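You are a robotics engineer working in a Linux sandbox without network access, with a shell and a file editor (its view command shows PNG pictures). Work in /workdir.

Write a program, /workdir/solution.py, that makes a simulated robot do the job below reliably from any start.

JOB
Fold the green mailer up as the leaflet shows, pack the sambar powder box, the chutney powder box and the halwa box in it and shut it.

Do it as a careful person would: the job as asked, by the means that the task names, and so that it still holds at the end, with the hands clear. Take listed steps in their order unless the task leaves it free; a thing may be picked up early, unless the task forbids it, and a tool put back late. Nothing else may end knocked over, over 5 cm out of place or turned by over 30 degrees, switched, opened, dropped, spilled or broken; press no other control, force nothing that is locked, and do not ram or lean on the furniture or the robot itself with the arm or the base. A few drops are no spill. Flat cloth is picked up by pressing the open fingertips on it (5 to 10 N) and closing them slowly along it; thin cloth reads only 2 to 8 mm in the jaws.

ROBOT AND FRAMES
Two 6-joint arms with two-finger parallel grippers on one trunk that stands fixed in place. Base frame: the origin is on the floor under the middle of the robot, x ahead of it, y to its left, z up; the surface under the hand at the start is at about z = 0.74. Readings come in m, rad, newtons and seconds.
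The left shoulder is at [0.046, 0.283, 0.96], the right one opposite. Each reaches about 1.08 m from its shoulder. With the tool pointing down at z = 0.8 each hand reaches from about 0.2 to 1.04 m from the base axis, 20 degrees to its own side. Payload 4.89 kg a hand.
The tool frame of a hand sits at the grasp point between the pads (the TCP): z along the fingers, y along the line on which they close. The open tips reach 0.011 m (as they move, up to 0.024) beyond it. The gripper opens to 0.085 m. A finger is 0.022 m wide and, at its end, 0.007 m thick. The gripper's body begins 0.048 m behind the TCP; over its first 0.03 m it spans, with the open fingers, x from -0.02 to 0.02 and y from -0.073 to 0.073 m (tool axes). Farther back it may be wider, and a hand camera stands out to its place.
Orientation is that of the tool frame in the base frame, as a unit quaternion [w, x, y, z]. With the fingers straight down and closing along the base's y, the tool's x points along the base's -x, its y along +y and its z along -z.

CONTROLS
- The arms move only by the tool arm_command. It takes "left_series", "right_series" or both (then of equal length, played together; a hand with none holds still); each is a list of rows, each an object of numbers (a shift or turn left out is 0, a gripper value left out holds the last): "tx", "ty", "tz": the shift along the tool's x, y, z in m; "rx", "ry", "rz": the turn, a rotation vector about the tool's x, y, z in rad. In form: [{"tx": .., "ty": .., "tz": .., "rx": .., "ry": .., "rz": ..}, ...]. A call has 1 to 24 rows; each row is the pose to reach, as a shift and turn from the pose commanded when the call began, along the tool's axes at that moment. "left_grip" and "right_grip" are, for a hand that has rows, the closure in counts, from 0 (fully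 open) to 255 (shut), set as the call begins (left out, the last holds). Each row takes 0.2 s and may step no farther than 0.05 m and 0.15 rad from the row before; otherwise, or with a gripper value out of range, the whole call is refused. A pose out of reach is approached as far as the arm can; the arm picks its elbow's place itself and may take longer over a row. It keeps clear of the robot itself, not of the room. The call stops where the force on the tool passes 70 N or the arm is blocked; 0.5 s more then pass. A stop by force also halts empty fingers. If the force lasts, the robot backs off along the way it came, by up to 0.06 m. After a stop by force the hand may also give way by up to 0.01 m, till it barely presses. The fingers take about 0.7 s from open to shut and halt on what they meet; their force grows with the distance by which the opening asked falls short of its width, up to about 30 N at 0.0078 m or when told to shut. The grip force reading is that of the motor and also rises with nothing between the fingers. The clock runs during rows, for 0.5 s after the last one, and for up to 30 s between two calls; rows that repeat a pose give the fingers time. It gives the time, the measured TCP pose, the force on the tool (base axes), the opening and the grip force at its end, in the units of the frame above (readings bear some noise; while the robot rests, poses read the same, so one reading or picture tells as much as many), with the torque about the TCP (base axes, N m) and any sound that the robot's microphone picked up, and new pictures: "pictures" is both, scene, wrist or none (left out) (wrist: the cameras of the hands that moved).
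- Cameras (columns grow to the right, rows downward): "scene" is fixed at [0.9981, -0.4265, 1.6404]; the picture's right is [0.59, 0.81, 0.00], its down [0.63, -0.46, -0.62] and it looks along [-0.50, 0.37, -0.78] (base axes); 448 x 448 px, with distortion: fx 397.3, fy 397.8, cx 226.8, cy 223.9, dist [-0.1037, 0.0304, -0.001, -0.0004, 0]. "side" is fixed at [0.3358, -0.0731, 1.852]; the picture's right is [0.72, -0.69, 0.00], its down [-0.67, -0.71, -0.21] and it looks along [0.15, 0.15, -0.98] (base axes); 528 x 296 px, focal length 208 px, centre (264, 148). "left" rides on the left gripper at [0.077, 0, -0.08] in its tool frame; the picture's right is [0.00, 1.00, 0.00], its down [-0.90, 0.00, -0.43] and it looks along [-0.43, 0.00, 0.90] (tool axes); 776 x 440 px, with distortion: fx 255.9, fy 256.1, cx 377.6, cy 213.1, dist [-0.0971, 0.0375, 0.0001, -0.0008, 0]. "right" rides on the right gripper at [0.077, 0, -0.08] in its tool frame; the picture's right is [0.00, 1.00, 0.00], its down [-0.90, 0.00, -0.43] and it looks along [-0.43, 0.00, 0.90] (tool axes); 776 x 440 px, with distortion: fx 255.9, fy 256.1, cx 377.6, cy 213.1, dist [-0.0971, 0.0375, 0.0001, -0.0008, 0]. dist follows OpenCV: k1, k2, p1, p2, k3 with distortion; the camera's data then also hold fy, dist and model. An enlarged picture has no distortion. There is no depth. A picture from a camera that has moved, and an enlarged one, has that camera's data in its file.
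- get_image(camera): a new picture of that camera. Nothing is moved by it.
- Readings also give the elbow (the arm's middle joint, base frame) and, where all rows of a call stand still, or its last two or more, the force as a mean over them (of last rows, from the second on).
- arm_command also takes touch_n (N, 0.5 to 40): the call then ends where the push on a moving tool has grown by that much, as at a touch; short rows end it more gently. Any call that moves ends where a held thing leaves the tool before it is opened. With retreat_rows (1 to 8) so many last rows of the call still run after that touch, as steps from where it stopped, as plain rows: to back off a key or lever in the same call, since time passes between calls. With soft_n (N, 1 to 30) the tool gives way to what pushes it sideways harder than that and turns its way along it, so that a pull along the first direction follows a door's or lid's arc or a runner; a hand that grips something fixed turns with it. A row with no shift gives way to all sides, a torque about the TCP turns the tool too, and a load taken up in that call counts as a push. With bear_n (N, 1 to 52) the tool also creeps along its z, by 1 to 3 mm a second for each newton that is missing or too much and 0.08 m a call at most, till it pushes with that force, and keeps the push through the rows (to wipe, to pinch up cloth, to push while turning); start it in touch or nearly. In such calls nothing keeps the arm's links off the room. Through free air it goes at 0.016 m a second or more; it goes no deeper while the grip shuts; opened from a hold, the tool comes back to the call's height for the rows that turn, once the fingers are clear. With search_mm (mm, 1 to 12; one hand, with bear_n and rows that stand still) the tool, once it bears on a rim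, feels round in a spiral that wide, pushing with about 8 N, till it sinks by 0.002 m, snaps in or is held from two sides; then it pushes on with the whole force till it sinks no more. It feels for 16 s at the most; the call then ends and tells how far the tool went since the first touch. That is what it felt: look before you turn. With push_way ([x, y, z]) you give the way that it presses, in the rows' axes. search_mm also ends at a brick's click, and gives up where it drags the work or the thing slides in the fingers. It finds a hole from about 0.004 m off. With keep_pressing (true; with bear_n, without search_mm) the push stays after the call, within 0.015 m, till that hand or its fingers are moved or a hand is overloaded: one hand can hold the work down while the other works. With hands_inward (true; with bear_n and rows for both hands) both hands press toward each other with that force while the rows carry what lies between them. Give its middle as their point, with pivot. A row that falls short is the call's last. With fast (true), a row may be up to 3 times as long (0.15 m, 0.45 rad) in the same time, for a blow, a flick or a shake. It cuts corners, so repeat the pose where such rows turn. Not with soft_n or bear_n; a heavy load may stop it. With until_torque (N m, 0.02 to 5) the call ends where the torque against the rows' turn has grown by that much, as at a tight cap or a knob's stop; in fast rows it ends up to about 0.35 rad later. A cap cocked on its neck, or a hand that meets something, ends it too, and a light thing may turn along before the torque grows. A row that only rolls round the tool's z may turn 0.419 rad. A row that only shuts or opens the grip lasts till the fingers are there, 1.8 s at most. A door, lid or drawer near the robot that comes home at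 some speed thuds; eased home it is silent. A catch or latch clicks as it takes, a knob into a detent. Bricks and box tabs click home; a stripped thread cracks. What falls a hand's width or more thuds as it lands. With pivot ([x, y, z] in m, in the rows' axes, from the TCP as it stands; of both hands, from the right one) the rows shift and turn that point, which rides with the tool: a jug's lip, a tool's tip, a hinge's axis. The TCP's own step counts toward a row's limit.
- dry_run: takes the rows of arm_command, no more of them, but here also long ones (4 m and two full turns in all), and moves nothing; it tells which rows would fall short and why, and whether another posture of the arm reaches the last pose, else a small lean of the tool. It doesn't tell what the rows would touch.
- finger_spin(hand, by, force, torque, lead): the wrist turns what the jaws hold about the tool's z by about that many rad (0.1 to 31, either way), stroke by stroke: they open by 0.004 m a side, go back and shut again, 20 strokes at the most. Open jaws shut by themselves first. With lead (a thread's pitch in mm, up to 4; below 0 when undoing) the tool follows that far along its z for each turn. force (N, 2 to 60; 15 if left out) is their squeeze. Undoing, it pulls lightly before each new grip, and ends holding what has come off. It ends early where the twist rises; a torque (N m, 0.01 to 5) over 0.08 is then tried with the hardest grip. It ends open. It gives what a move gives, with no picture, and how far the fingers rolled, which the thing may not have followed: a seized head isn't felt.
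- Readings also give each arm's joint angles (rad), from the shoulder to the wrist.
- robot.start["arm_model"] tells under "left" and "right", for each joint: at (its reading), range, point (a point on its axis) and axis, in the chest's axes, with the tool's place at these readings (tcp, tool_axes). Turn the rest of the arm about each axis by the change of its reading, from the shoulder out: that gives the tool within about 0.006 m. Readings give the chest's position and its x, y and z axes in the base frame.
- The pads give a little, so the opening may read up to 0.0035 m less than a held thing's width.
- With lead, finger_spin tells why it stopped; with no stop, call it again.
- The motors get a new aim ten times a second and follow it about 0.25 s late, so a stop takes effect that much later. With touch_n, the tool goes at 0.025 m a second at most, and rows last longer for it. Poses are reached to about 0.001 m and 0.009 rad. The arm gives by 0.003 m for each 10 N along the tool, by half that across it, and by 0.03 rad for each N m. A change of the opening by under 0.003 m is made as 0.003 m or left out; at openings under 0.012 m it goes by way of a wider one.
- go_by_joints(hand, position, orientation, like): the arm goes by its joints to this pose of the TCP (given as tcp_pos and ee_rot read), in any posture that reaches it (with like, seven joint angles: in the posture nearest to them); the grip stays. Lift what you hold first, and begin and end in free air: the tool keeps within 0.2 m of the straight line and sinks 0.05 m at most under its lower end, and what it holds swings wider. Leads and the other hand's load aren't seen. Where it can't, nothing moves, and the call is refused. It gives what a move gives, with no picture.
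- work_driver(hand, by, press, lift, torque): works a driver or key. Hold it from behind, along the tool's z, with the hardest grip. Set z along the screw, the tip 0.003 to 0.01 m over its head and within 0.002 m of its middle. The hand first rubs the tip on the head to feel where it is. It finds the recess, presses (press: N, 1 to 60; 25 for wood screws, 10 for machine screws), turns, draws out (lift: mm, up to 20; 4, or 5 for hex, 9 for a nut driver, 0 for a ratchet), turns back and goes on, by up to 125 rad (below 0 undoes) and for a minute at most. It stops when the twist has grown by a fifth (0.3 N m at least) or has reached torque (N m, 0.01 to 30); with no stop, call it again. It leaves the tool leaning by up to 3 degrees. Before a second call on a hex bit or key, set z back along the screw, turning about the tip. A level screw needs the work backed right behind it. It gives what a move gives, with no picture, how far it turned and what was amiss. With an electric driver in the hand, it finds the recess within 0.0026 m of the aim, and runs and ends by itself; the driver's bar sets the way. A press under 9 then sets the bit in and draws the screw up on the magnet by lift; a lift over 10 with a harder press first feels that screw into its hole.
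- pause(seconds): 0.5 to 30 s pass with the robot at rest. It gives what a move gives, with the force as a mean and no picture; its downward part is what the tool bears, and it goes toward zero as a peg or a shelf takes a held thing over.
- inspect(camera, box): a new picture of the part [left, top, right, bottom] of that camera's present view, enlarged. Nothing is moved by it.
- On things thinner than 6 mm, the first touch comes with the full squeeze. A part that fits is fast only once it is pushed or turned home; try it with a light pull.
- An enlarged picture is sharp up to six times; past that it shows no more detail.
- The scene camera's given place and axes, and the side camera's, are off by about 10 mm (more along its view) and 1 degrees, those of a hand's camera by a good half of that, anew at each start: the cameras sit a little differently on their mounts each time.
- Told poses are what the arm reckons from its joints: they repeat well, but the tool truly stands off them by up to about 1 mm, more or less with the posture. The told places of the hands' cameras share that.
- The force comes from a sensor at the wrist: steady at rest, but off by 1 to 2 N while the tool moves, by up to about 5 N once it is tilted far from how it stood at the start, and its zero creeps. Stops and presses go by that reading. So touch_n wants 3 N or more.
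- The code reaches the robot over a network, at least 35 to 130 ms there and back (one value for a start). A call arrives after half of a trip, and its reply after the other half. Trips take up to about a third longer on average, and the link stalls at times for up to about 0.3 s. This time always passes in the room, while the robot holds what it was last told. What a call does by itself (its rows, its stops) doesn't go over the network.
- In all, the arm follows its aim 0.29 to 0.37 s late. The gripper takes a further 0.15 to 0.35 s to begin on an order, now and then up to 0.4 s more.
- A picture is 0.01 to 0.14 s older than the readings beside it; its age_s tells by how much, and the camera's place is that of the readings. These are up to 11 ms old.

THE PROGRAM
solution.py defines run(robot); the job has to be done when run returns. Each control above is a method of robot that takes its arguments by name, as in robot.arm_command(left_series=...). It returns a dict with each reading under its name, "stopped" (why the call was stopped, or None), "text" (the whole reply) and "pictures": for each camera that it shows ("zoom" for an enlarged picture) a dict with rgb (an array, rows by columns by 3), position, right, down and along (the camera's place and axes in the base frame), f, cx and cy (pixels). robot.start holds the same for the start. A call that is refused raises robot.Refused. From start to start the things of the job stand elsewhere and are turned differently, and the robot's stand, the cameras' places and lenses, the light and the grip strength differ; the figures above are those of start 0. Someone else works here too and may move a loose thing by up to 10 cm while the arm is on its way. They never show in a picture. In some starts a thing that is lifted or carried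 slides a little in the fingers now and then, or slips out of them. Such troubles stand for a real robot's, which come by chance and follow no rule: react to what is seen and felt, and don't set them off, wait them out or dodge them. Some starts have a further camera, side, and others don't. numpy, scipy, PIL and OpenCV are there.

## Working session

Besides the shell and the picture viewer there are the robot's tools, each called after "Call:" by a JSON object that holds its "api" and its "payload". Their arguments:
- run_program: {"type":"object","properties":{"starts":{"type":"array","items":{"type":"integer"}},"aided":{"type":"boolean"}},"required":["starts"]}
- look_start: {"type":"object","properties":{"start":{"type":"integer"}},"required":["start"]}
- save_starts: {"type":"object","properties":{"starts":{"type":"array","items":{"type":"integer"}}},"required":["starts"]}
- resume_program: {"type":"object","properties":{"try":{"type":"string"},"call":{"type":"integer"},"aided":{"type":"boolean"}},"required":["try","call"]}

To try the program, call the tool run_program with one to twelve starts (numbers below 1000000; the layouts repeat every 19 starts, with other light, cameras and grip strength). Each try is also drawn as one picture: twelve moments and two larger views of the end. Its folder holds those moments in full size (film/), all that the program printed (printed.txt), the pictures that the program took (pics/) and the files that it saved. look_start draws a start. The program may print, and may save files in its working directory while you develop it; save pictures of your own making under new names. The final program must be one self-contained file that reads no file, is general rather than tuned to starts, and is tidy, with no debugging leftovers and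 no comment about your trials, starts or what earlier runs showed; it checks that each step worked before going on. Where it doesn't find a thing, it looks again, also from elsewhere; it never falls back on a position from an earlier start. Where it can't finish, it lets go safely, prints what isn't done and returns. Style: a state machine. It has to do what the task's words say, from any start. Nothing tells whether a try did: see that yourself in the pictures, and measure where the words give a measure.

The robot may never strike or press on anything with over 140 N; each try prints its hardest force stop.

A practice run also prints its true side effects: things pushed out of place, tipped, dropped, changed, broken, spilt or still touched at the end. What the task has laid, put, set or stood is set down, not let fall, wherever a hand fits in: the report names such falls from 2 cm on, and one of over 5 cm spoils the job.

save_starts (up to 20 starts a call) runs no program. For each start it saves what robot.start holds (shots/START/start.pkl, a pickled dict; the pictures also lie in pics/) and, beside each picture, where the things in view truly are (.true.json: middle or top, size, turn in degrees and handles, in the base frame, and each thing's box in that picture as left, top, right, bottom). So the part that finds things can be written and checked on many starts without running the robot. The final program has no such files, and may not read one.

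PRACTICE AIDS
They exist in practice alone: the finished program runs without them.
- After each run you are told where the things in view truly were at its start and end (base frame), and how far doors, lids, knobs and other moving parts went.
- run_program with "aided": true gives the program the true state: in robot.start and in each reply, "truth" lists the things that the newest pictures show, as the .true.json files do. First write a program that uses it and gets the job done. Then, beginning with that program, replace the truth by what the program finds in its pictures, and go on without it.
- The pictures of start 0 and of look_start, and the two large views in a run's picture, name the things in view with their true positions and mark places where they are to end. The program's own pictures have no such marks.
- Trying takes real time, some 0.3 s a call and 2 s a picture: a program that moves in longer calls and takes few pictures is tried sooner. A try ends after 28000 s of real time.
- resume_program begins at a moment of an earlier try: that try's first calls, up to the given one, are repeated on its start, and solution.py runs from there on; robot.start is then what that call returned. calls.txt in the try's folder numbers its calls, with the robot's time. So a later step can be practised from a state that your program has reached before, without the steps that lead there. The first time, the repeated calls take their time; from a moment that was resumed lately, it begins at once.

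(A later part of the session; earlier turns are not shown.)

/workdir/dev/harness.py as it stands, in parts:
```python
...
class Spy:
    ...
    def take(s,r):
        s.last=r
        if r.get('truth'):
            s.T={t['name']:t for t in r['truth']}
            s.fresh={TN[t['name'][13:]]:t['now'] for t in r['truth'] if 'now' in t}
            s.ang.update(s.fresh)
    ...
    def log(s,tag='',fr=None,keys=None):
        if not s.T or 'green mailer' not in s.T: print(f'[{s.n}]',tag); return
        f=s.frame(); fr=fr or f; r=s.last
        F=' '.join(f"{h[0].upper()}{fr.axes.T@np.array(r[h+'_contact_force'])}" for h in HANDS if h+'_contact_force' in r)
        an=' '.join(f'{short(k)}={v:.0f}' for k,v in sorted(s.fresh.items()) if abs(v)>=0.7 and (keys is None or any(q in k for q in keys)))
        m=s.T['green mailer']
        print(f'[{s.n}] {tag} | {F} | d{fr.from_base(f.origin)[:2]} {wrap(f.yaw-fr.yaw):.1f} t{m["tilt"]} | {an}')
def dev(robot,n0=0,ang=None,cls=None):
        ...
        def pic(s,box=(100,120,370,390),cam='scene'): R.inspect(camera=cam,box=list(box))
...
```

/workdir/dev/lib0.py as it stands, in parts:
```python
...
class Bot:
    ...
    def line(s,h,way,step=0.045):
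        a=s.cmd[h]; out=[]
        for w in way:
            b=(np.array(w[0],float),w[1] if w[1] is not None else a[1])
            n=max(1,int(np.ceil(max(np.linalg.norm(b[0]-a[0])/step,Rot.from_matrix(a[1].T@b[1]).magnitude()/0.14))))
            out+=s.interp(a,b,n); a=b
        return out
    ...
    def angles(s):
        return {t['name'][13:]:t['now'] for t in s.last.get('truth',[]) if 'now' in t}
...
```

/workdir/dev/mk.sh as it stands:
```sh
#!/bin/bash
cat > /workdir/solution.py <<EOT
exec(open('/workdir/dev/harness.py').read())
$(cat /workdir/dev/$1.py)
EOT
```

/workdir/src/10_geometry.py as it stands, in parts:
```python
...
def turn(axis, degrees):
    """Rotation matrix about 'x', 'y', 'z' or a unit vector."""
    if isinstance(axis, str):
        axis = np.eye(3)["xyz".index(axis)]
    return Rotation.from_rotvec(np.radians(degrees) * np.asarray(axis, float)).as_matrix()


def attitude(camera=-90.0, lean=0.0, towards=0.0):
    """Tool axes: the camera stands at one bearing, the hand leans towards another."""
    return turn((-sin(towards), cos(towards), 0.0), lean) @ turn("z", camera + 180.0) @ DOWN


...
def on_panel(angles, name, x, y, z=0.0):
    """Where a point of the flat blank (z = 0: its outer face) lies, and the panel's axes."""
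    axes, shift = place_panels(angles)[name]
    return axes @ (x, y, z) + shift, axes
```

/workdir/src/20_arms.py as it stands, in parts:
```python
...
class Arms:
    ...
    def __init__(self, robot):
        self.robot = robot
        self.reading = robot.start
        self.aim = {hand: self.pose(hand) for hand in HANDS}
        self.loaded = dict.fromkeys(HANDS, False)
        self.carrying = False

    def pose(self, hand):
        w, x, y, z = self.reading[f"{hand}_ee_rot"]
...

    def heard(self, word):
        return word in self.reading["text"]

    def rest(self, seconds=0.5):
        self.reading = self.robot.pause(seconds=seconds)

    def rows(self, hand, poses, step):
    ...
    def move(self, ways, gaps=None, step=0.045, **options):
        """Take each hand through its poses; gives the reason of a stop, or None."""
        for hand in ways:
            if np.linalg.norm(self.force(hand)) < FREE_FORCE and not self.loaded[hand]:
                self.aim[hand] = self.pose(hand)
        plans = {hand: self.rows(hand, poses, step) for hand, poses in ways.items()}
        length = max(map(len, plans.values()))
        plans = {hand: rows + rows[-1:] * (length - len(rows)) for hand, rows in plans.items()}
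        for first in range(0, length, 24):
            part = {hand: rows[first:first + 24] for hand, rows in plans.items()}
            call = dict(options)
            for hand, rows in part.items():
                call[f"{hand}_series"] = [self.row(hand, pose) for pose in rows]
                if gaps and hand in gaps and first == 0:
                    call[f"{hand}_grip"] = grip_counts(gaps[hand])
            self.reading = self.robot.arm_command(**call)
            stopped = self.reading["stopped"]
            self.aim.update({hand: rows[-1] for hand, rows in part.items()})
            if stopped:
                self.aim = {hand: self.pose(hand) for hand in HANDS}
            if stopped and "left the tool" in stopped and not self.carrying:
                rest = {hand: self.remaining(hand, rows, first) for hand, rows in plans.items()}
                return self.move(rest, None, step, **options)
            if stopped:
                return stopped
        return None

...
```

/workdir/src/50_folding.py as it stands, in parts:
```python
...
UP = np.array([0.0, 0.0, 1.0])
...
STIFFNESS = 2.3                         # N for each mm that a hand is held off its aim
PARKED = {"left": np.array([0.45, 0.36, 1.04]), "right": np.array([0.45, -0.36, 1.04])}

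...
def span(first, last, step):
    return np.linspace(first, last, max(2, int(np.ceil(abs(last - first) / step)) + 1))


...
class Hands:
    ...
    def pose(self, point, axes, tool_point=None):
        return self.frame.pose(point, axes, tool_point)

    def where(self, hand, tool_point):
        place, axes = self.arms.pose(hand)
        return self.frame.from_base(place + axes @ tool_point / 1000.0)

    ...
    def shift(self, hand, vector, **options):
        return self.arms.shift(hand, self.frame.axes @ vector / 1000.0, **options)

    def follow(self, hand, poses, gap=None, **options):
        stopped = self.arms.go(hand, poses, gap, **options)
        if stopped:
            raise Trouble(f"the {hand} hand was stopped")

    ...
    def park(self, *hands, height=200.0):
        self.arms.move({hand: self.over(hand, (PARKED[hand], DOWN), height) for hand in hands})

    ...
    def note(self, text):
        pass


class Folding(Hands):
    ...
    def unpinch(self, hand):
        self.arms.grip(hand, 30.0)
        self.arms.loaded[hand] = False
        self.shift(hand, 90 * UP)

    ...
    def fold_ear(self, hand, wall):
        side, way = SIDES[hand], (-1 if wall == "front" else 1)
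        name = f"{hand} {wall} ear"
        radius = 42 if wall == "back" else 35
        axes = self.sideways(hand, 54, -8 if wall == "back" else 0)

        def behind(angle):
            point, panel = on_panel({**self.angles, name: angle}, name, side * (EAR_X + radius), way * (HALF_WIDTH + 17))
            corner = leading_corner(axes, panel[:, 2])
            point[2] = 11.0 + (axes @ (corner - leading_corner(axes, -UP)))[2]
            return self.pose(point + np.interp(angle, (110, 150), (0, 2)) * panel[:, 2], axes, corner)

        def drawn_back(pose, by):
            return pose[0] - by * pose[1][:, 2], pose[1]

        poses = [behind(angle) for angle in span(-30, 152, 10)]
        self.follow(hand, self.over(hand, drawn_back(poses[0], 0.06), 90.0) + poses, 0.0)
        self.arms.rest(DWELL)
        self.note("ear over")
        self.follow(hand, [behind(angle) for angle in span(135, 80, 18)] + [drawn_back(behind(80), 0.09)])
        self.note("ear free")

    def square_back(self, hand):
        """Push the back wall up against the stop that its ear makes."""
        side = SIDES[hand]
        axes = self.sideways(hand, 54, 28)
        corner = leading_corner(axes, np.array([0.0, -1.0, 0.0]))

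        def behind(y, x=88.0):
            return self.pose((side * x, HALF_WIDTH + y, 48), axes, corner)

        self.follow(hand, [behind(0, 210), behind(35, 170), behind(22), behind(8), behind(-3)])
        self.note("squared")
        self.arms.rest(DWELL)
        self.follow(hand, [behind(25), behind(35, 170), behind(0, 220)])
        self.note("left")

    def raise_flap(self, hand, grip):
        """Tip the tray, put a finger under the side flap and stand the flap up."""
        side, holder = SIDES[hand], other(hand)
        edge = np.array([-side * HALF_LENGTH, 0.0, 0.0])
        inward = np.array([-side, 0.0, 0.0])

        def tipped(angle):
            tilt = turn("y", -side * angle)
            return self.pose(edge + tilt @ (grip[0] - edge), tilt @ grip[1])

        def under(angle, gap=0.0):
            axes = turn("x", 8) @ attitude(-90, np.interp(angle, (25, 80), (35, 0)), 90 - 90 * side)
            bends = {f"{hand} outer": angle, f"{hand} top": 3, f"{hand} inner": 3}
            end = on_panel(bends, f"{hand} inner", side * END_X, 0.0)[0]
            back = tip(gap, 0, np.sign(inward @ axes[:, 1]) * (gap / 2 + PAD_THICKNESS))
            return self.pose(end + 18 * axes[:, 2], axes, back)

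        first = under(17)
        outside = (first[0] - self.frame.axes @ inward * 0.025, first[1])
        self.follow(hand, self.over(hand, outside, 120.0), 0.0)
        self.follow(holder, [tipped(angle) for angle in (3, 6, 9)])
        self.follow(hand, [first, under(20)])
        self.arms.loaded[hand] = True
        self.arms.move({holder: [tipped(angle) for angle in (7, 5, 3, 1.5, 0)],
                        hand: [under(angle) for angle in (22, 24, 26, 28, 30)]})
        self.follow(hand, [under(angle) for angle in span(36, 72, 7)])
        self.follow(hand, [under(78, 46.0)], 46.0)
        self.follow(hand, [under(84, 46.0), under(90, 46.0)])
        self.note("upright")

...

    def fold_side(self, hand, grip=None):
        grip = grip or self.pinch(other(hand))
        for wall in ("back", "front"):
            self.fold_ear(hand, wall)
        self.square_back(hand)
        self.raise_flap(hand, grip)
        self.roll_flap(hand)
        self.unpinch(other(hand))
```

Call:
{"api": "resume_program", "payload": {"try": "runs/022_start9", "call": 69, "aided": true}}

```text
start 9: the program crashed; ended at 214 s after 13 calls; force stops 0; side effects: parcel front is still touched; parcel right side is still touched; parcel right inner is still touched; picture: runs/024_start9/film.png
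truly, at the start (base frame, m): green mailer middle [0.572, 0.027, 0.741], turned -99.0 degrees; sambar powder box middle [0.634, 0.425, 0.75], turned 13.0 degrees; green mailer inside top [0.576, 0.027, 0.743], turned -99.0 degrees; chutney powder box middle [0.406, 0.319, 0.75], turned -33.0 degrees; halwa box middle [0.499, -0.309, 0.75], turned -58.0 degrees; green mailer right outer wall middle [0.55, -0.111, 0.741], turned to -0.0 degrees (shut 90.0, open 0.0); green mailer left inner wall middle [0.605, 0.234, 0.741], turned to 0.0 degrees (shut 90.0, open 0.0); green mailer right wall top middle [0.545, -0.145, 0.741], turned to 0.0 degrees (shut 90.0, open 0.0); green mailer right inner wall middle [0.539, -0.179, 0.741], turned to 0.0 degrees (shut 90.0, open 0.0); green mailer right front ear middle [0.462, -0.089, 0.741], turned to -0.0 degrees (shut 90.0, open 0.0); green mailer right back ear middle [0.641, -0.117, 0.741], turned to 0.0 degrees (shut 90.0, open 0.0); green mailer left wall top middle [0.6, 0.2, 0.741], turned to 0.0 degrees (shut 90.0, open 0.0); green mailer front wall middle [0.482, 0.042, 0.741], turned to 0.0 degrees (shut 90.0, open 0.0); green mailer back wall middle [0.663, 0.013, 0.741], turned to -0.0 degrees (shut 90.0, open 0.0); green mailer left outer wall middle [0.594, 0.165, 0.741], turned to -0.0 degrees (shut 90.0, open 0.0); green mailer left front ear middle [0.503, 0.172, 0.741], turned to -0.0 degrees (shut 90.0, open 0.0)
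truly, at the end (base frame, m): green mailer middle [0.47, 0.002, 0.742], turned -90.0 degrees; sambar powder box middle [0.634, 0.425, 0.75], turned 13.0 degrees; green mailer inside top [0.474, 0.002, 0.743], turned -90.0 degrees; chutney powder box middle [0.406, 0.319, 0.75], turned -33.0 degrees; halwa box middle [0.499, -0.309, 0.75], turned -58.0 degrees; green mailer right wall top middle [0.469, -0.103, 0.806], turned to 68.9 degrees (shut 90.0, open 0.0); green mailer right inner wall middle [0.469, -0.1, 0.776], turned to 111.1 degrees (shut 90.0, open 0.0); green mailer right outer wall middle [0.469, -0.106, 0.773], turned to 90.1 degrees (shut 90.0, open 0.0); green mailer right front ear middle [0.436, -0.103, 0.772], turned to 89.7 degrees (shut 90.0, open 0.0); green mailer right back ear middle [0.506, -0.104, 0.774], turned to 89.7 degrees (shut 90.0, open 0.0); green mailer front wall middle [0.409, 0.002, 0.773], turned to 89.8 degrees (shut 90.0, open 0.0); green mailer left front ear middle [0.406, 0.134, 0.772], turned to -8.8 degrees (shut 90.0, open 0.0); green mailer right lid wing middle [0.537, -0.119, 0.864], turned to 0.3 degrees (shut 90.0, open 0.0); green mailer left outer wall middle [0.471, 0.142, 0.742], turned to 0.7 degrees (shut 90.0, open 0.0); green mailer back wall middle [0.534, 0.001, 0.773], turned to 84.4 degrees (shut 90.0, open 0.0); green mailer lid middle [0.538, 0.001, 0.863], turned to 4.3 degrees (shut 90.0, open 0.0)
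truly, parts that move: green mailer right outer wall turns from 90 (shut) to 0 (open) degrees: -0 at the start, -0 to 90.4 on the way, 90.1 at the end; green mailer left inner wall turns from 90 (shut) to 0 (open) degrees: 0 at the start, 0 to 0 on the way, -0 at the end; green mailer right wall top turns from 90 (shut) to 0 (open) degrees: 0 at the start, 0 to 71.6 on the way, 68.9 at the end; green mailer right inner wall turns from 90 (shut) to 0 (open) degrees: 0 at the start, 0 to 111.1 on the way, 111.1 at the end; green mailer right front ear turns from 90 (shut) to 0 (open) degrees: -0 at the start, -9.4 to 152.5 on the way, 89.7 at the end; green mailer right back ear turns from 90 (shut) to 0 (open) degrees: 0 at the start, -7.6 to 151.5 on the way, 89.7 at the end; green mailer left wall top turns from 90 (shut) to 0 (open) degrees: 0 at the start, 0 to 1.3 on the way, 1 at the end; green mailer front wall turns from 90 (shut) to 0 (open) degrees: 0 at the start, 0 to 90.4 on the way, 89.8 at the end
[70] near z 69.9 gap 45.8 | L[ 0.2 -0.3  0.4] R[-1.2 -0.8  2.7] | d[ 0.2 -0.3] -0.1 t0 | back=82 LO=1 LT=1 RBE=88 RI=37 RO=68 RT=70
[71] press 66 z 68.1 gap 45.8 | L[ 0.5 -0.2  0.1] R[-2.1 -0.5  7. ] | d[ 0.2 -0.3] -0.1 t0 | back=82 LO=1 LT=1 RBE=90 RI=37 RO=69 RT=72
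[72] press 62 z 66.9 gap 46.9 | L[0.9 0.3 0. ] R[-3.6 -3.2 13.7] | d[ 0.3 -0.3] -0.1 t0 | back=82 LO=1 LT=1 RBE=91 RI=43 RO=70 RT=67
[73] press 58 z 65.4 gap 47.3 | L[ 1.2  0.4 -0.4] R[-4.9 -4.  19.2] | d[ 0.3 -0.2] -0.1 t0 | back=83 LO=1 LT=1 RBE=93 RI=53 RO=72 RT=59
[74] press 54 z 63.3 gap 47.6 | L[ 1.6  0.9 -0.7] R[-6.8 -3.4 25. ] | d[ 0.5 -0.2] -0.1 t0 | back=84 LO=1 LT=1 RBE=96 RI=66 RO=74 RT=48
[75] dwelt z 60.9 gap 47.3 | L[ 2.4  0.5 -0.4] R[-6.3 -2.3 19.3] | d[ 0.6 -0.1] -0.1 t0 | back=87 LO=1 LT=1 RBE=92 RI=76 RO=74 RT=43
[76] slid z 53.7 gap 45.8 | L[0.1 0.1 0.3] R[ 0.  -0.4  1.6] | d[ 0.  -0.2] -0.1 t0 | back=85 LO=1 LT=1 RBE=89 RI=61 RO=89 RT=54
[77] down z 39.0 gap 45.8 | L[ 0.2  0.2 -0.1] R[-0.7 -0.3  2.2] | d[ 0.1 -0.2] -0.1 t0 | back=85 LO=1 LT=1 RBE=90 RI=66 RO=90 RT=62
[78] close z 36.5 gap 36.4 | L[ 0.  -0.1  0.2] R[-0.5 -1.1  2.2] | d[ 0.2 -0.3] -0.1 t0 | back=85 LO=1 LT=1 RBE=90 RI=73 RO=90 RT=65
[79] close z 34.7 gap 26.9 | L[-0.2 -0.3  0.1] R[-0.1  0.1  2.6] | d[ 0.1 -0.3] -0.1 t0 | back=85 LO=1 LT=1 RBE=90 RI=82 RO=89 RT=69
[80] close z 31.6 gap 17.1 | L[-0.1 -0.5  0.1] R[ 0.  -0.2  0.6] | d[0.1 0. ] -0.0 t0 | back=85 LO=1 LT=1 RBE=89 RI=96 RO=89 RT=71
[81] close z 29.8 gap 12.3 | L[ 1.8 -0.3 -0.3] R[-2.  -0.6  4. ] | d[ 0.6 -0.4] -0.1 t0 | back=84 LO=1 LT=1 RBE=90 RI=105 RO=90 RT=70
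[82] shut z 29.5 gap 9.1 | L[-0.5  0.5  0.4] R[ 1.5 -0.9  5.6] | d[ 0.  -0.3] -0.1 t0 | back=84 LO=1 LT=1 RBE=90 RI=111 RO=90 RT=69
Traceback (most recent call last):
  File "<string>", line 69, in run
  File "solution.py", line 25, in run
    if 'right' in n and 'wall' in n: print(n,j.frame.from_base(t['centre']),t['size'])
                                                                            ~^^^^^^^^
KeyError: 'size'
```

```bash
cd /workdir && cat > dev/t2.py <<'E'
@guarded
def run(robot):
    R,j=dev(robot,67,{'front':90,'back':82})
    j.arms.loaded={'left':True,'right':True}
    hand='right'; side=1; G=22.0
    axes = turn("x", 8) @ attitude(-90)
    way = np.sign(-side * axes[0, 1])
    def astride(gap, z, slack=0.0):
        return j.pose((side * (HALF_LENGTH + CARD / 2 + slack), 0, z), axes, tip(gap, 0, -way * gap / 2))
    def on_wall(bend, d, gap=G):
        bends = {f"{hand} outer": 90, f"{hand} top": bend *0.65, f"{hand} inner": bend *0.35}
        point = on_panel(bends, f"{hand} inner", side * (INNER_X + d), 0.0)[0]
        return j.pose(point, axes, tip(gap, 0, way * (gap / 2 + PAD_THICKNESS)))
    keys=['top','inner','outer','back']
    def L(t):
        R.log(f'{t} z {j.where(hand,tip(j.arms.gap(hand)))[2]:.1f} gap {j.arms.gap(hand):.1f}',j.frame,keys)
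    j.follow(hand,[on_wall(5,30)]*3,G); L('regap')
    j.follow(hand,[on_wall(b,d) for b,d in ((15,24),(30,21),(45,20),(60,19),(75,19))]); L('75')
    j.follow(hand,[on_wall(85,19),astride(G,68,1.5)]); L('level')
    for z in (60,52,42,30,20,12):
        j.follow(hand,[astride(G,z,0.5)]*2); L(f'wipe {z}')
    for gap, z in ((16, 10), (11, 8)):
        j.follow(hand, [astride(gap, z,0.5)] * 2, gap); L('close')
    j.follow(hand,[astride(10,10)]*2,26.0); L('open')
    j.shift(hand,90*UP); L('out')
E
dev/mk.sh t2
```

```text
(no output)
```

Call:
{"api": "resume_program", "payload": {"try": "runs/022_start9", "call": 67, "aided": true}}

```text
start 9: the program ran to its end; ended at 204 s after 13 calls; force stops 0; side effects: parcel front is still touched; picture: runs/025_start9/film.png
truly, at the start (base frame, m): green mailer middle [0.572, 0.027, 0.741], turned -99.0 degrees; sambar powder box middle [0.634, 0.425, 0.75], turned 13.0 degrees; green mailer inside top [0.576, 0.027, 0.743], turned -99.0 degrees; chutney powder box middle [0.406, 0.319, 0.75], turned -33.0 degrees; halwa box middle [0.499, -0.309, 0.75], turned -58.0 degrees; green mailer right outer wall middle [0.55, -0.111, 0.741], turned to -0.0 degrees (shut 90.0, open 0.0); green mailer left inner wall middle [0.605, 0.234, 0.741], turned to 0.0 degrees (shut 90.0, open 0.0); green mailer right wall top middle [0.545, -0.145, 0.741], turned to 0.0 degrees (shut 90.0, open 0.0); green mailer right inner wall middle [0.539, -0.179, 0.741], turned to 0.0 degrees (shut 90.0, open 0.0); green mailer right front ear middle [0.462, -0.089, 0.741], turned to -0.0 degrees (shut 90.0, open 0.0); green mailer right back ear middle [0.641, -0.117, 0.741], turned to 0.0 degrees (shut 90.0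, open 0.0); green mailer left wall top middle [0.6, 0.2, 0.741], turned to 0.0 degrees (shut 90.0, open 0.0); green mailer front wall middle [0.482, 0.042, 0.741], turned to 0.0 degrees (shut 90.0, open 0.0); green mailer back wall middle [0.663, 0.013, 0.741], turned to -0.0 degrees (shut 90.0, open 0.0); green mailer left outer wall middle [0.594, 0.165, 0.741], turned to -0.0 degrees (shut 90.0, open 0.0); green mailer left front ear middle [0.503, 0.172, 0.741], turned to -0.0 degrees (shut 90.0, open 0.0)
truly, at the end (base frame, m): green mailer middle [0.47, 0.002, 0.742], turned -90.0 degrees; sambar powder box middle [0.634, 0.425, 0.75], turned 13.0 degrees; green mailer inside top [0.474, 0.002, 0.743], turned -90.0 degrees; chutney powder box middle [0.406, 0.319, 0.75], turned -33.0 degrees; halwa box middle [0.499, -0.309, 0.75], turned -58.0 degrees; green mailer right inner wall middle [0.469, -0.117, 0.812], turned to 45.6 degrees (shut 90.0, open 0.0); green mailer front wall middle [0.409, 0.002, 0.773], turned to 89.7 degrees (shut 90.0, open 0.0); green mailer right lid wing middle [0.54, -0.119, 0.864], turned to 0.3 degrees (shut 90.0, open 0.0); green mailer left front ear middle [0.406, 0.134, 0.772], turned to -8.8 degrees (shut 90.0, open 0.0); green mailer right wall top middle [0.469, -0.145, 0.794], turned to 54.0 degrees (shut 90.0, open 0.0); green mailer right front ear middle [0.436, -0.103, 0.772], turned to 89.3 degrees (shut 90.0, open 0.0); green mailer right back ear middle [0.507, -0.104, 0.775], turned to 88.4 degrees (shut 90.0, open 0.0); green mailer right outer wall middle [0.469, -0.126, 0.766], turned to 51.3 degrees (shut 90.0, open 0.0); green mailer left outer wall middle [0.471, 0.142, 0.742], turned to 0.6 degrees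 (shut 90.0, open 0.0); green mailer lid middle [0.541, 0.001, 0.863], turned to 4.2 degrees (shut 90.0, open 0.0); green mailer back wall middle [0.534, 0.001, 0.773], turned to 83.3 degrees (shut 90.0, open 0.0)
truly, parts that move: green mailer right outer wall turns from 90 (shut) to 0 (open) degrees: -0 at the start, -0 to 90.4 on the way, 51.3 at the end; green mailer left inner wall turns from 90 (shut) to 0 (open) degrees: 0 at the start, 0 to 0 on the way, -0 at the end; green mailer right wall top turns from 90 (shut) to 0 (open) degrees: 0 at the start, 0 to 97.6 on the way, 54 at the end; green mailer right inner wall turns from 90 (shut) to 0 (open) degrees: 0 at the start, 0 to 84.6 on the way, 45.6 at the end; green mailer right front ear turns from 90 (shut) to 0 (open) degrees: -0 at the start, -9.4 to 152.5 on the way, 89.3 at the end; green mailer right back ear turns from 90 (shut) to 0 (open) degrees: 0 at the start, -7.6 to 151.5 on the way, 88.4 at the end; green mailer left wall top turns from 90 (shut) to 0 (open) degrees: 0 at the start, 0 to 1.3 on the way, 1 at the end; green mailer front wall turns from 90 (shut) to 0 (open) degrees: 0 at the start, 0 to 90.4 on the way, 89.7 at the end
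[68] regap z 102.4 gap 21.7 | L[ 0.  -0.4  0.6] R[-0.4 -0.4  1.1] | d[0.1 0. ] 0.0 t0 | back=81 LO=1 LT=1 RBE=90 RI=5 RO=90 RT=6
[69] 75 z 77.8 gap 21.7 | L[-0.1 -0.3  0.2] R[-1.1 -0.8  6. ] | d[0.  0.1] 0.1 t0 | back=81 LO=1 LT=1 RBE=90 RI=13 RO=90 RT=51
[70] level z 71.1 gap 22.0 | L[-0.1 -0.2 -0.2] R[-0.6 -0.3  7.1] | d[-0.   0.1] -0.0 t0 | back=82 LO=1 LT=1 RBE=91 RI=20 RO=90 RT=63
[71] wipe 60 z 63.3 gap 22.0 | L[-0.6 -0.5  0. ] R[ 0.4 -0.3  8.2] | d[0.  0.1] 0.0 t0 | back=83 LO=1 LT=1 RBE=91 RI=40 RO=90 RT=70
[72] wipe 52 z 55.8 gap 22.7 | L[-0.6 -0.  -0.6] R[ 1.6 -0.4  9. ] | d[0.  0.1] 0.0 t0 | back=84 LO=1 LT=1 RBE=90 RI=50 RO=90 RT=83
[73] wipe 42 z 45.2 gap 22.0 | L[ 0.  -0.2 -0.4] R[-1.1 -0.   5.4] | d[0.3 0. ] -0.0 t0 | back=84 LO=1 LT=1 RBE=90 RI=57 RO=90 RT=89
[74] wipe 30 z 32.4 gap 22.4 | L[ 0.2 -0.7 -0.2] R[-0.8 -0.1  4.4] | d[ 0.2 -0. ] -0.0 t0 | back=85 LO=1 LT=1 RBE=90 RI=62 RO=90 RT=95
[75] wipe 20 z 24.4 gap 23.4 | L[ 0.2 -0.8 -0.7] R[ 0.8  1.  10.9] | d[0.1 0. ] -0.0 t0 | back=86 LO=1 LT=1 RBE=90 RI=63 RO=90 RT=97
[76] wipe 12 z 20.9 gap 24.8 | L[ 0.3 -0.5 -1. ] R[-0.8 -1.7 18.8] | d[0.2 0. ] -0.0 t0 | back=86 LO=1 LT=1 RBE=90 RI=63 RO=90 RT=98
[77] close z 20.0 gap 22.7 | L[ 1.2  0.  -3.3] R[-4.1 -1.1 23.5] | d[0.2 0. ] 0.0 t0 | back=86 LO=1 LT=1 RBE=89 RI=72 RO=89 RT=92
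[78] close z 20.2 gap 19.9 | L[ 3.5 -2.   0.5] R[-6.4 -3.2 28.4] | d[ 0.5 -0.1] 0.1 t0 | back=86 LO=1 LT=1 RBE=89 RI=83 RO=89 RT=84
[79] open z 11.6 gap 27.3 | L[ 3.3  0.3 -1.2] R[-4.9 -0.8  4.2] | d[1.2 0.2] -0.3 t0 | back=85 LBE=-7 LO=1 LT=1 RBE=89 RI=85 RO=89 RT=83
[80] out z 100.8 gap 26.2 | L[-0.   0.2 -0.5] R[-0.7 -0.3  0.3] | d[-0.   0.3] 0.0 t0 | back=83 LT=1 RBE=88 RI=46 RO=51 RT=54
```

```bash
cd /workdir && cat > dev/t2.py <<'E'
@guarded
def run(robot):
    R,j=dev(robot,74,{'front':90,'back':82})
    j.arms.loaded={'left':True,'right':True}
    hand='right'; side=1; G=22.0
    axes = turn("x", 8) @ attitude(-90)
    way = np.sign(-side * axes[0, 1])
    def astride(gap, z, slack=0.0):
        return j.pose((side * (HALF_LENGTH + CARD / 2 + slack), 0, z), axes, tip(gap, 0, -way * gap / 2))
    keys=['top','inner','outer','back']
    def L(t):
        R.log(f'{t} z {j.where(hand,tip(j.arms.gap(hand)))[2]:.1f} gap {j.arms.gap(hand):.1f}',j.frame,keys)
    for gap, z in ((17, 29), (13, 28),(9, 27),(4,26),(0,24)):
        j.follow(hand, [astride(max(gap,10), z,0.5)] * 3, gap); L('close')
    print(R.last['text'][:200])
    j.follow(hand,[astride(10,30)]*2,26.0); L('open')
    j.shift(hand,90*UP); L('out')
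    R.get_image(camera='right')
E
dev/mk.sh t2
```

```text
(no output)
```

Call:
{"api": "resume_program", "payload": {"try": "runs/025_start9", "call": 74, "aided": true}}

```text
start 9: the program ran to its end; ended at 206 s after 8 calls; force stops 0; side effects: parcel front is still touched; picture: runs/026_start9/film.png
truly, at the start (base frame, m): green mailer middle [0.572, 0.027, 0.741], turned -99.0 degrees; sambar powder box middle [0.634, 0.425, 0.75], turned 13.0 degrees; green mailer inside top [0.576, 0.027, 0.743], turned -99.0 degrees; chutney powder box middle [0.406, 0.319, 0.75], turned -33.0 degrees; halwa box middle [0.499, -0.309, 0.75], turned -58.0 degrees; green mailer right outer wall middle [0.55, -0.111, 0.741], turned to -0.0 degrees (shut 90.0, open 0.0); green mailer left inner wall middle [0.605, 0.234, 0.741], turned to 0.0 degrees (shut 90.0, open 0.0); green mailer right wall top middle [0.545, -0.145, 0.741], turned to 0.0 degrees (shut 90.0, open 0.0); green mailer right inner wall middle [0.539, -0.179, 0.741], turned to 0.0 degrees (shut 90.0, open 0.0); green mailer right front ear middle [0.462, -0.089, 0.741], turned to -0.0 degrees (shut 90.0, open 0.0); green mailer right back ear middle [0.641, -0.117, 0.741], turned to 0.0 degrees (shut 90.0, open 0.0); green mailer left wall top middle [0.6, 0.2, 0.741], turned to 0.0 degrees (shut 90.0, open 0.0); green mailer front wall middle [0.482, 0.042, 0.741], turned to 0.0 degrees (shut 90.0, open 0.0); green mailer back wall middle [0.663, 0.013, 0.741], turned to -0.0 degrees (shut 90.0, open 0.0); green mailer left outer wall middle [0.594, 0.165, 0.741], turned to -0.0 degrees (shut 90.0, open 0.0); green mailer left front ear middle [0.503, 0.172, 0.741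], turned to -0.0 degrees (shut 90.0, open 0.0)
truly, at the end (base frame, m): green mailer middle [0.47, 0.001, 0.742], turned -90.0 degrees; sambar powder box middle [0.634, 0.425, 0.75], turned 13.0 degrees; green mailer inside top [0.474, 0.001, 0.743], turned -90.0 degrees; chutney powder box middle [0.406, 0.319, 0.75], turned -33.0 degrees; halwa box middle [0.499, -0.309, 0.75], turned -58.0 degrees; green mailer front wall middle [0.409, 0.002, 0.773], turned to 89.8 degrees (shut 90.0, open 0.0); green mailer right inner wall middle [0.469, -0.118, 0.813], turned to 46.6 degrees (shut 90.0, open 0.0); green mailer right lid wing middle [0.539, -0.12, 0.864], turned to 0.3 degrees (shut 90.0, open 0.0); green mailer left front ear middle [0.406, 0.133, 0.772], turned to -8.8 degrees (shut 90.0, open 0.0); green mailer right wall top middle [0.469, -0.146, 0.794], turned to 51.8 degrees (shut 90.0, open 0.0); green mailer right front ear middle [0.436, -0.104, 0.772], turned to 89.3 degrees (shut 90.0, open 0.0); green mailer right back ear middle [0.506, -0.104, 0.775], turned to 88.4 degrees (shut 90.0, open 0.0); green mailer left outer wall middle [0.471, 0.141, 0.742], turned to 0.5 degrees (shut 90.0, open 0.0); green mailer right outer wall middle [0.469, -0.127, 0.766], turned to 51.2 degrees (shut 90.0, open 0.0); green mailer lid middle [0.54, 0.001, 0.863], turned to 4.2 degrees (shut 90.0, open 0.0); green mailer back wall middle [0.534, 0.001, 0.773], turned to 83.3 degrees (shut 90.0, open 0.0)
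truly, parts that move: green mailer right outer wall turns from 90 (shut) to 0 (open) degrees: -0 at the start, -0 to 90.4 on the way, 51.2 at the end; green mailer left inner wall turns from 90 (shut) to 0 (open) degrees: 0 at the start, 0 to 0 on the way, 0 at the end; green mailer right wall top turns from 90 (shut) to 0 (open) degrees: 0 at the start, 0 to 95.8 on the way, 51.8 at the end; green mailer right inner wall turns from 90 (shut) to 0 (open) degrees: 0 at the start, 0 to 85 on the way, 46.6 at the end; green mailer right front ear turns from 90 (shut) to 0 (open) degrees: -0 at the start, -0 to 90.3 on the way, 89.3 at the end; green mailer right back ear turns from 90 (shut) to 0 (open) degrees: 0 at the start, 0 to 90.7 on the way, 88.4 at the end; green mailer left wall top turns from 90 (shut) to 0 (open) degrees: 0 at the start, 0 to 1.1 on the way, 1.1 at the end; green mailer front wall turns from 90 (shut) to 0 (open) degrees: 0 at the start, 0 to 89.9 on the way, 89.8 at the end
[75] close z 29.0 gap 20.6 | L[ 2.4 -0.7 -0.7] R[-2.8  0.2  6.4] | d[0.5 0. ] 0.0 t0 | back=86 LO=1 RBE=89 RI=66 RO=89 RT=96
[76] close z 29.7 gap 19.2 | L[ 3.8  0.1 -1.8] R[-4.3  0.8 10. ] | d[0.9 0.1] 0.0 t0 | back=85 LO=1 RBE=89 RI=75 RO=89 RT=90
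[77] close z 29.7 gap 17.8 | L[ 3.1 -0.7 -1.6] R[-5.2 -0.7 10.2] | d[ 0.9 -0. ] 0.1 t0 | back=85 LO=1 RBE=89 RI=82 RO=89 RT=85
[78] close z 29.8 gap 17.5 | L[ 4.8 -0.4 -0.7] R[-5.  -1.3 14.4] | d[ 0.8 -0. ] 0.1 t0 | back=85 LO=1 RBE=89 RI=83 RO=89 RT=84
[79] close z 29.8 gap 17.1 | L[ 3.8  0.  -2.5] R[-3.9 -3.1 21.1] | d[ 0.9 -0. ] 0.1 t0 | back=85 LO=1 RBE=89 RI=85 RO=89 RT=82
time: 203.0
left_tcp_pos: [0.4094, 0.056, 0.7956]
left_ee_rot: [0.002, 0.709, 0.705, -0.001]
left_contact_force: [0.0, -3.8, -2.5]
left_mean force: [-0.13, -4.56, -1.89]
left_ft_torque: [-0.31, 0.08, 
[80] open z 27.8 gap 25.9 | L[1.7 0.7 0.6] R[-2.6 -0.1  0.7] | d[0.6 0. ] 0.0 t0 | back=85 LO=1 RBE=89 RI=82 RO=89 RT=83
[81] out z 118.2 gap 25.9 | L[ 0.3 -0.1  0.3] R[-0.9 -0.4  0. ] | d[ 0.  -0.1] -0.0 t0 | back=83 RBE=88 RI=47 RO=51 RT=52
```

```bash
cd /workdir && python - <<'E'
s=open('dev/t2.py').read()
i=s.index('    for gap, z in'); k=s.index("    j.follow(hand,[astride(10,30)]*2,26.0)")
s=s[:i]+'''    j.arms.rest(5); L('dwelt')
    for gap, zs in ((17, (32,33,34)), (12, (36,38,39)),(8.5, (39,39,37,35,33)),(None,(31,29,27)),(None,(25,23))):
        j.follow(hand, [astride(max(gap or 0,10), z,0.5) for z in zs], gap); L('close')
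'''+s[k:]
open('dev/t2.py','w').write(s)
E
dev/mk.sh t2
```

```text
(no output)
```

Call:
{"api": "resume_program", "payload": {"try": "runs/025_start9", "call": 74, "aided": true}}

```text
start 9: the program ran to its end; ended at 211 s after 9 calls; force stops 0; side effects: parcel front is still touched; picture: runs/027_start9/film.png
truly, at the start (base frame, m): green mailer middle [0.572, 0.027, 0.741], turned -99.0 degrees; sambar powder box middle [0.634, 0.425, 0.75], turned 13.0 degrees; green mailer inside top [0.576, 0.027, 0.743], turned -99.0 degrees; chutney powder box middle [0.406, 0.319, 0.75], turned -33.0 degrees; halwa box middle [0.499, -0.309, 0.75], turned -58.0 degrees; green mailer right outer wall middle [0.55, -0.111, 0.741], turned to -0.0 degrees (shut 90.0, open 0.0); green mailer left inner wall middle [0.605, 0.234, 0.741], turned to 0.0 degrees (shut 90.0, open 0.0); green mailer right wall top middle [0.545, -0.145, 0.741], turned to 0.0 degrees (shut 90.0, open 0.0); green mailer right inner wall middle [0.539, -0.179, 0.741], turned to 0.0 degrees (shut 90.0, open 0.0); green mailer right front ear middle [0.462, -0.089, 0.741], turned to -0.0 degrees (shut 90.0, open 0.0); green mailer right back ear middle [0.641, -0.117, 0.741], turned to 0.0 degrees (shut 90.0, open 0.0); green mailer left wall top middle [0.6, 0.2, 0.741], turned to 0.0 degrees (shut 90.0, open 0.0); green mailer front wall middle [0.482, 0.042, 0.741], turned to 0.0 degrees (shut 90.0, open 0.0); green mailer back wall middle [0.663, 0.013, 0.741], turned to -0.0 degrees (shut 90.0, open 0.0); green mailer left outer wall middle [0.594, 0.165, 0.741], turned to -0.0 degrees (shut 90.0, open 0.0); green mailer left front ear middle [0.503, 0.172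, 0.741], turned to -0.0 degrees (shut 90.0, open 0.0)
truly, at the end (base frame, m): green mailer middle [0.47, 0.001, 0.742], turned -90.0 degrees; sambar powder box middle [0.634, 0.425, 0.75], turned 13.0 degrees; green mailer inside top [0.474, 0.001, 0.743], turned -90.0 degrees; chutney powder box middle [0.406, 0.319, 0.75], turned -33.0 degrees; halwa box middle [0.499, -0.309, 0.75], turned -58.0 degrees; green mailer front wall middle [0.409, 0.002, 0.773], turned to 90.0 degrees (shut 90.0, open 0.0); green mailer right lid wing middle [0.529, -0.119, 0.864], turned to 0.3 degrees (shut 90.0, open 0.0); green mailer right wall top middle [0.469, -0.104, 0.805], turned to 80.9 degrees (shut 90.0, open 0.0); green mailer left front ear middle [0.406, 0.133, 0.772], turned to -8.8 degrees (shut 90.0, open 0.0); green mailer right inner wall middle [0.469, -0.1, 0.775], turned to 98.4 degrees (shut 90.0, open 0.0); green mailer right outer wall middle [0.469, -0.107, 0.773], turned to 89.6 degrees (shut 90.0, open 0.0); green mailer right front ear middle [0.436, -0.103, 0.772], turned to 89.5 degrees (shut 90.0, open 0.0); green mailer left outer wall middle [0.471, 0.141, 0.742], turned to 0.7 degrees (shut 90.0, open 0.0); green mailer lid middle [0.53, 0.001, 0.863], turned to 4.2 degrees (shut 90.0, open 0.0); green mailer tuck flap middle [0.516, 0.001, 0.947], turned to 24.1 degrees (shut 90.0, open 0.0); green mailer back wall middle [0.531, 0.001, 0.773], turned to 87.9 degrees (shut 90.0, open 0.0)
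truly, parts that move: green mailer right outer wall turns from 90 (shut) to 0 (open) degrees: -0 at the start, -0 to 90.3 on the way, 89.6 at the end; green mailer left inner wall turns from 90 (shut) to 0 (open) degrees: 0 at the start, 0 to 0 on the way, 0 at the end; green mailer right wall top turns from 90 (shut) to 0 (open) degrees: 0 at the start, 0 to 95.9 on the way, 80.9 at the end; green mailer right inner wall turns from 90 (shut) to 0 (open) degrees: 0 at the start, 0 to 100.2 on the way, 98.4 at the end; green mailer right front ear turns from 90 (shut) to 0 (open) degrees: -0 at the start, -0 to 90 on the way, 89.5 at the end; green mailer right back ear turns from 90 (shut) to 0 (open) degrees: 0 at the start, 0 to 0 on the way, 0 at the end; green mailer left wall top turns from 90 (shut) to 0 (open) degrees: 0 at the start, 0 to 1.1 on the way, 1 at the end; green mailer front wall turns from 90 (shut) to 0 (open) degrees: 0 at the start, 0 to 90.6 on the way, 90 at the end
[75] dwelt z 32.1 gap 22.4 | L[ 0.3 -0.5 -0.4] R[-0.7 -0.   3.3] | d[-0.1  0.1] 0.0 t0 | back=86 LBE=-7 LO=1 LT=1 RI=62 RO=90 RT=96
[76] close z 31.6 gap 20.3 | L[ 1.  -1.3 -0.6] R[-1.9  0.9  0.5] | d[ 0.6 -0.1] -0.1 t0 | back=86 LBE=-7 LO=1 LT=1 RI=66 RO=89 RT=96
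[77] close z 36.2 gap 17.5 | L[ 2.5 -0.8  1.7] R[-3.3  0.5 -2.2] | d[ 1.  -0.1] -0.2 t1 | back=85 LBE=-7 LO=1 LT=1 RI=81 RO=89 RT=85
  ~~ call 78 heard: click, click
[78] close z 32.5 gap 9.5 | L[-0.9 -1.1 -0.3] R[ 0.  -0.6  5.5] | d[-0.2 -0.1] 0.0 t0 | back=85 LBE=-7 LO=1 LT=1 RI=100 RO=90 RT=80
[79] close z 28.6 gap 9.5 | L[-1.2 -1.5 -0.4] R[ 0.3 -1.   7.6] | d[-0.2 -0.3] 0.0 t0 | back=88 LBE=-7 LO=1 LT=1 RI=100 RO=90 RT=80
[80] close z 24.2 gap 9.5 | L[-0.9 -1.4 -0.4] R[1.4 0.4 7.6] | d[-0.2 -0.3] 0.0 t0 | back=88 LBE=-7 LO=1 LT=1 RI=100 RO=90 RT=81
[81] open z 28.5 gap 26.2 | L[ 0.2 -0.2 -0.7] R[-1.1 -0.1  0.2] | d[-0.   0.2] 0.0 t0 | back=88 LBE=-7 LO=1 LT=1 RI=98 RO=90 RT=81
[82] out z 118.1 gap 26.2 | L[ 0.2 -0.2 -0.4] R[-0.5 -0.4  0.1] | d[ 0. -0.] 0.0 t0 | back=88 LO=1 LT=1 RI=98 RO=90 RT=81
```

```bash
cd /workdir && python - <<'E'
s=open('src/50_folding.py').read()
i=s.index('        self.follow(hand, [under(angle) for angle in span(36, 72, 7)])'); k=s.index('    def fold_side')
s=s[:i]+'''        self.follow(hand, [under(angle) for angle in span(36, 72, 9)])
        self.follow(hand, [under(angle, ROLL_GAP) for angle in (76, 80, 85, 90)], ROLL_GAP)
        self.note("upright")

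    def roll_flap(self, hand):
        """Wipe the upright flap's upper half in and down, and work its tabs into their slots."""
        side = SIDES[hand]
        axes = turn("x", 8) @ attitude(-90)
        way = np.sign(-side * axes[0, 1])

        def on_wall(bend, distance):
            bends = {f"{hand} outer": 90, f"{hand} top": 0.65 * bend, f"{hand} inner": 0.35 * bend}
            point = on_panel(bends, f"{hand} inner", side * (INNER_X + distance), 0.0)[0]
            return self.pose(point, axes, tip(ROLL_GAP, 0, way * (ROLL_GAP / 2 + PAD_THICKNESS)))

        def astride(gap, *heights):
            return [self.pose((side * (HALF_LENGTH + 2), 0, z), axes, tip(gap, 0, -way * gap / 2)) for z in heights]

        bending = ((8, 32), (18, 25), (30, 21), (45, 20), (60, 19), (75, 19), (85, 19))
        self.follow(hand, [on_wall(*step) for step in bending] + astride(ROLL_GAP, 68, 60, 52, 42, 30))
        self.arms.rest(4.0)
        self.note("wiped")
        clicks = self.arms.clicks
        for _ in range(3):
            self.follow(hand, astride(14, 33, 36, 38), 14.0)
            self.note(f"gap {self.arms.gap(hand):.1f}")
            self.follow(hand, astride(10, 40, 42, 42, 39, 36, 33, 30, 27), 8.0)
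            self.note(f"gap {self.arms.gap(hand):.1f}")
            if self.arms.clicks >= clicks + 2:
                break
            self.follow(hand, astride(16, 30, 30), 18.0)
        self.follow(hand, astride(10, 30, 30), 26.0)
        self.arms.loaded[hand] = False
        self.shift(hand, 80 * UP)
        self.note("rolled")

'''+s[k:]
s=s.replace('PARKED =','ROLL_GAP = 22.0                         # mm between the fingers that wipe a side wall down\nPARKED =')
s=s.replace('''        self.note("ear over")
''','').replace('''        self.note("squared")
''','')
open('src/50_folding.py','w').write(s)
s=open('src/20_arms.py').read()
s=s.replace('''    def heard(self, word):
        return word in self.reading["text"]

    def rest(self, seconds=0.5):
        self.reading = self.robot.pause(seconds=seconds)
''','''    def take(self, reading):
        self.reading = reading
        self.clicks += sum(line.count("click") for line in reading["text"].splitlines() if line.startswith("heard"))

    def rest(self, seconds=0.5):
        self.take(self.robot.pause(seconds=seconds))
''').replace('self.reading = self.robot.arm_command(**call)','self.take(self.robot.arm_command(**call))').replace('''        self.carrying = False
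''','''        self.carrying = False
        self.clicks = 0
''')
open('src/20_arms.py','w').write(s)
E
cat > dev/t2.py <<'E'
@guarded
def run(robot):
    R,j=dev(robot,60,{'front':90,'back':84})
    j.arms.loaded['left']=True
    try:
        j.raise_flap('right',(np.array([-55,-HALF_WIDTH,32.]),attitude(180)))
        j.roll_flap('right'); j.unpinch('left')
        j.follow('left',[j.pose((-230,-20,130),attitude(-90))])
        j.angles['back']=88
        j.fold_side('left')
        j.park('left','right'); j.note('parked')
    finally:
        j.pic()
E
dev/mk.sh t2
```

```text
(no output)
```

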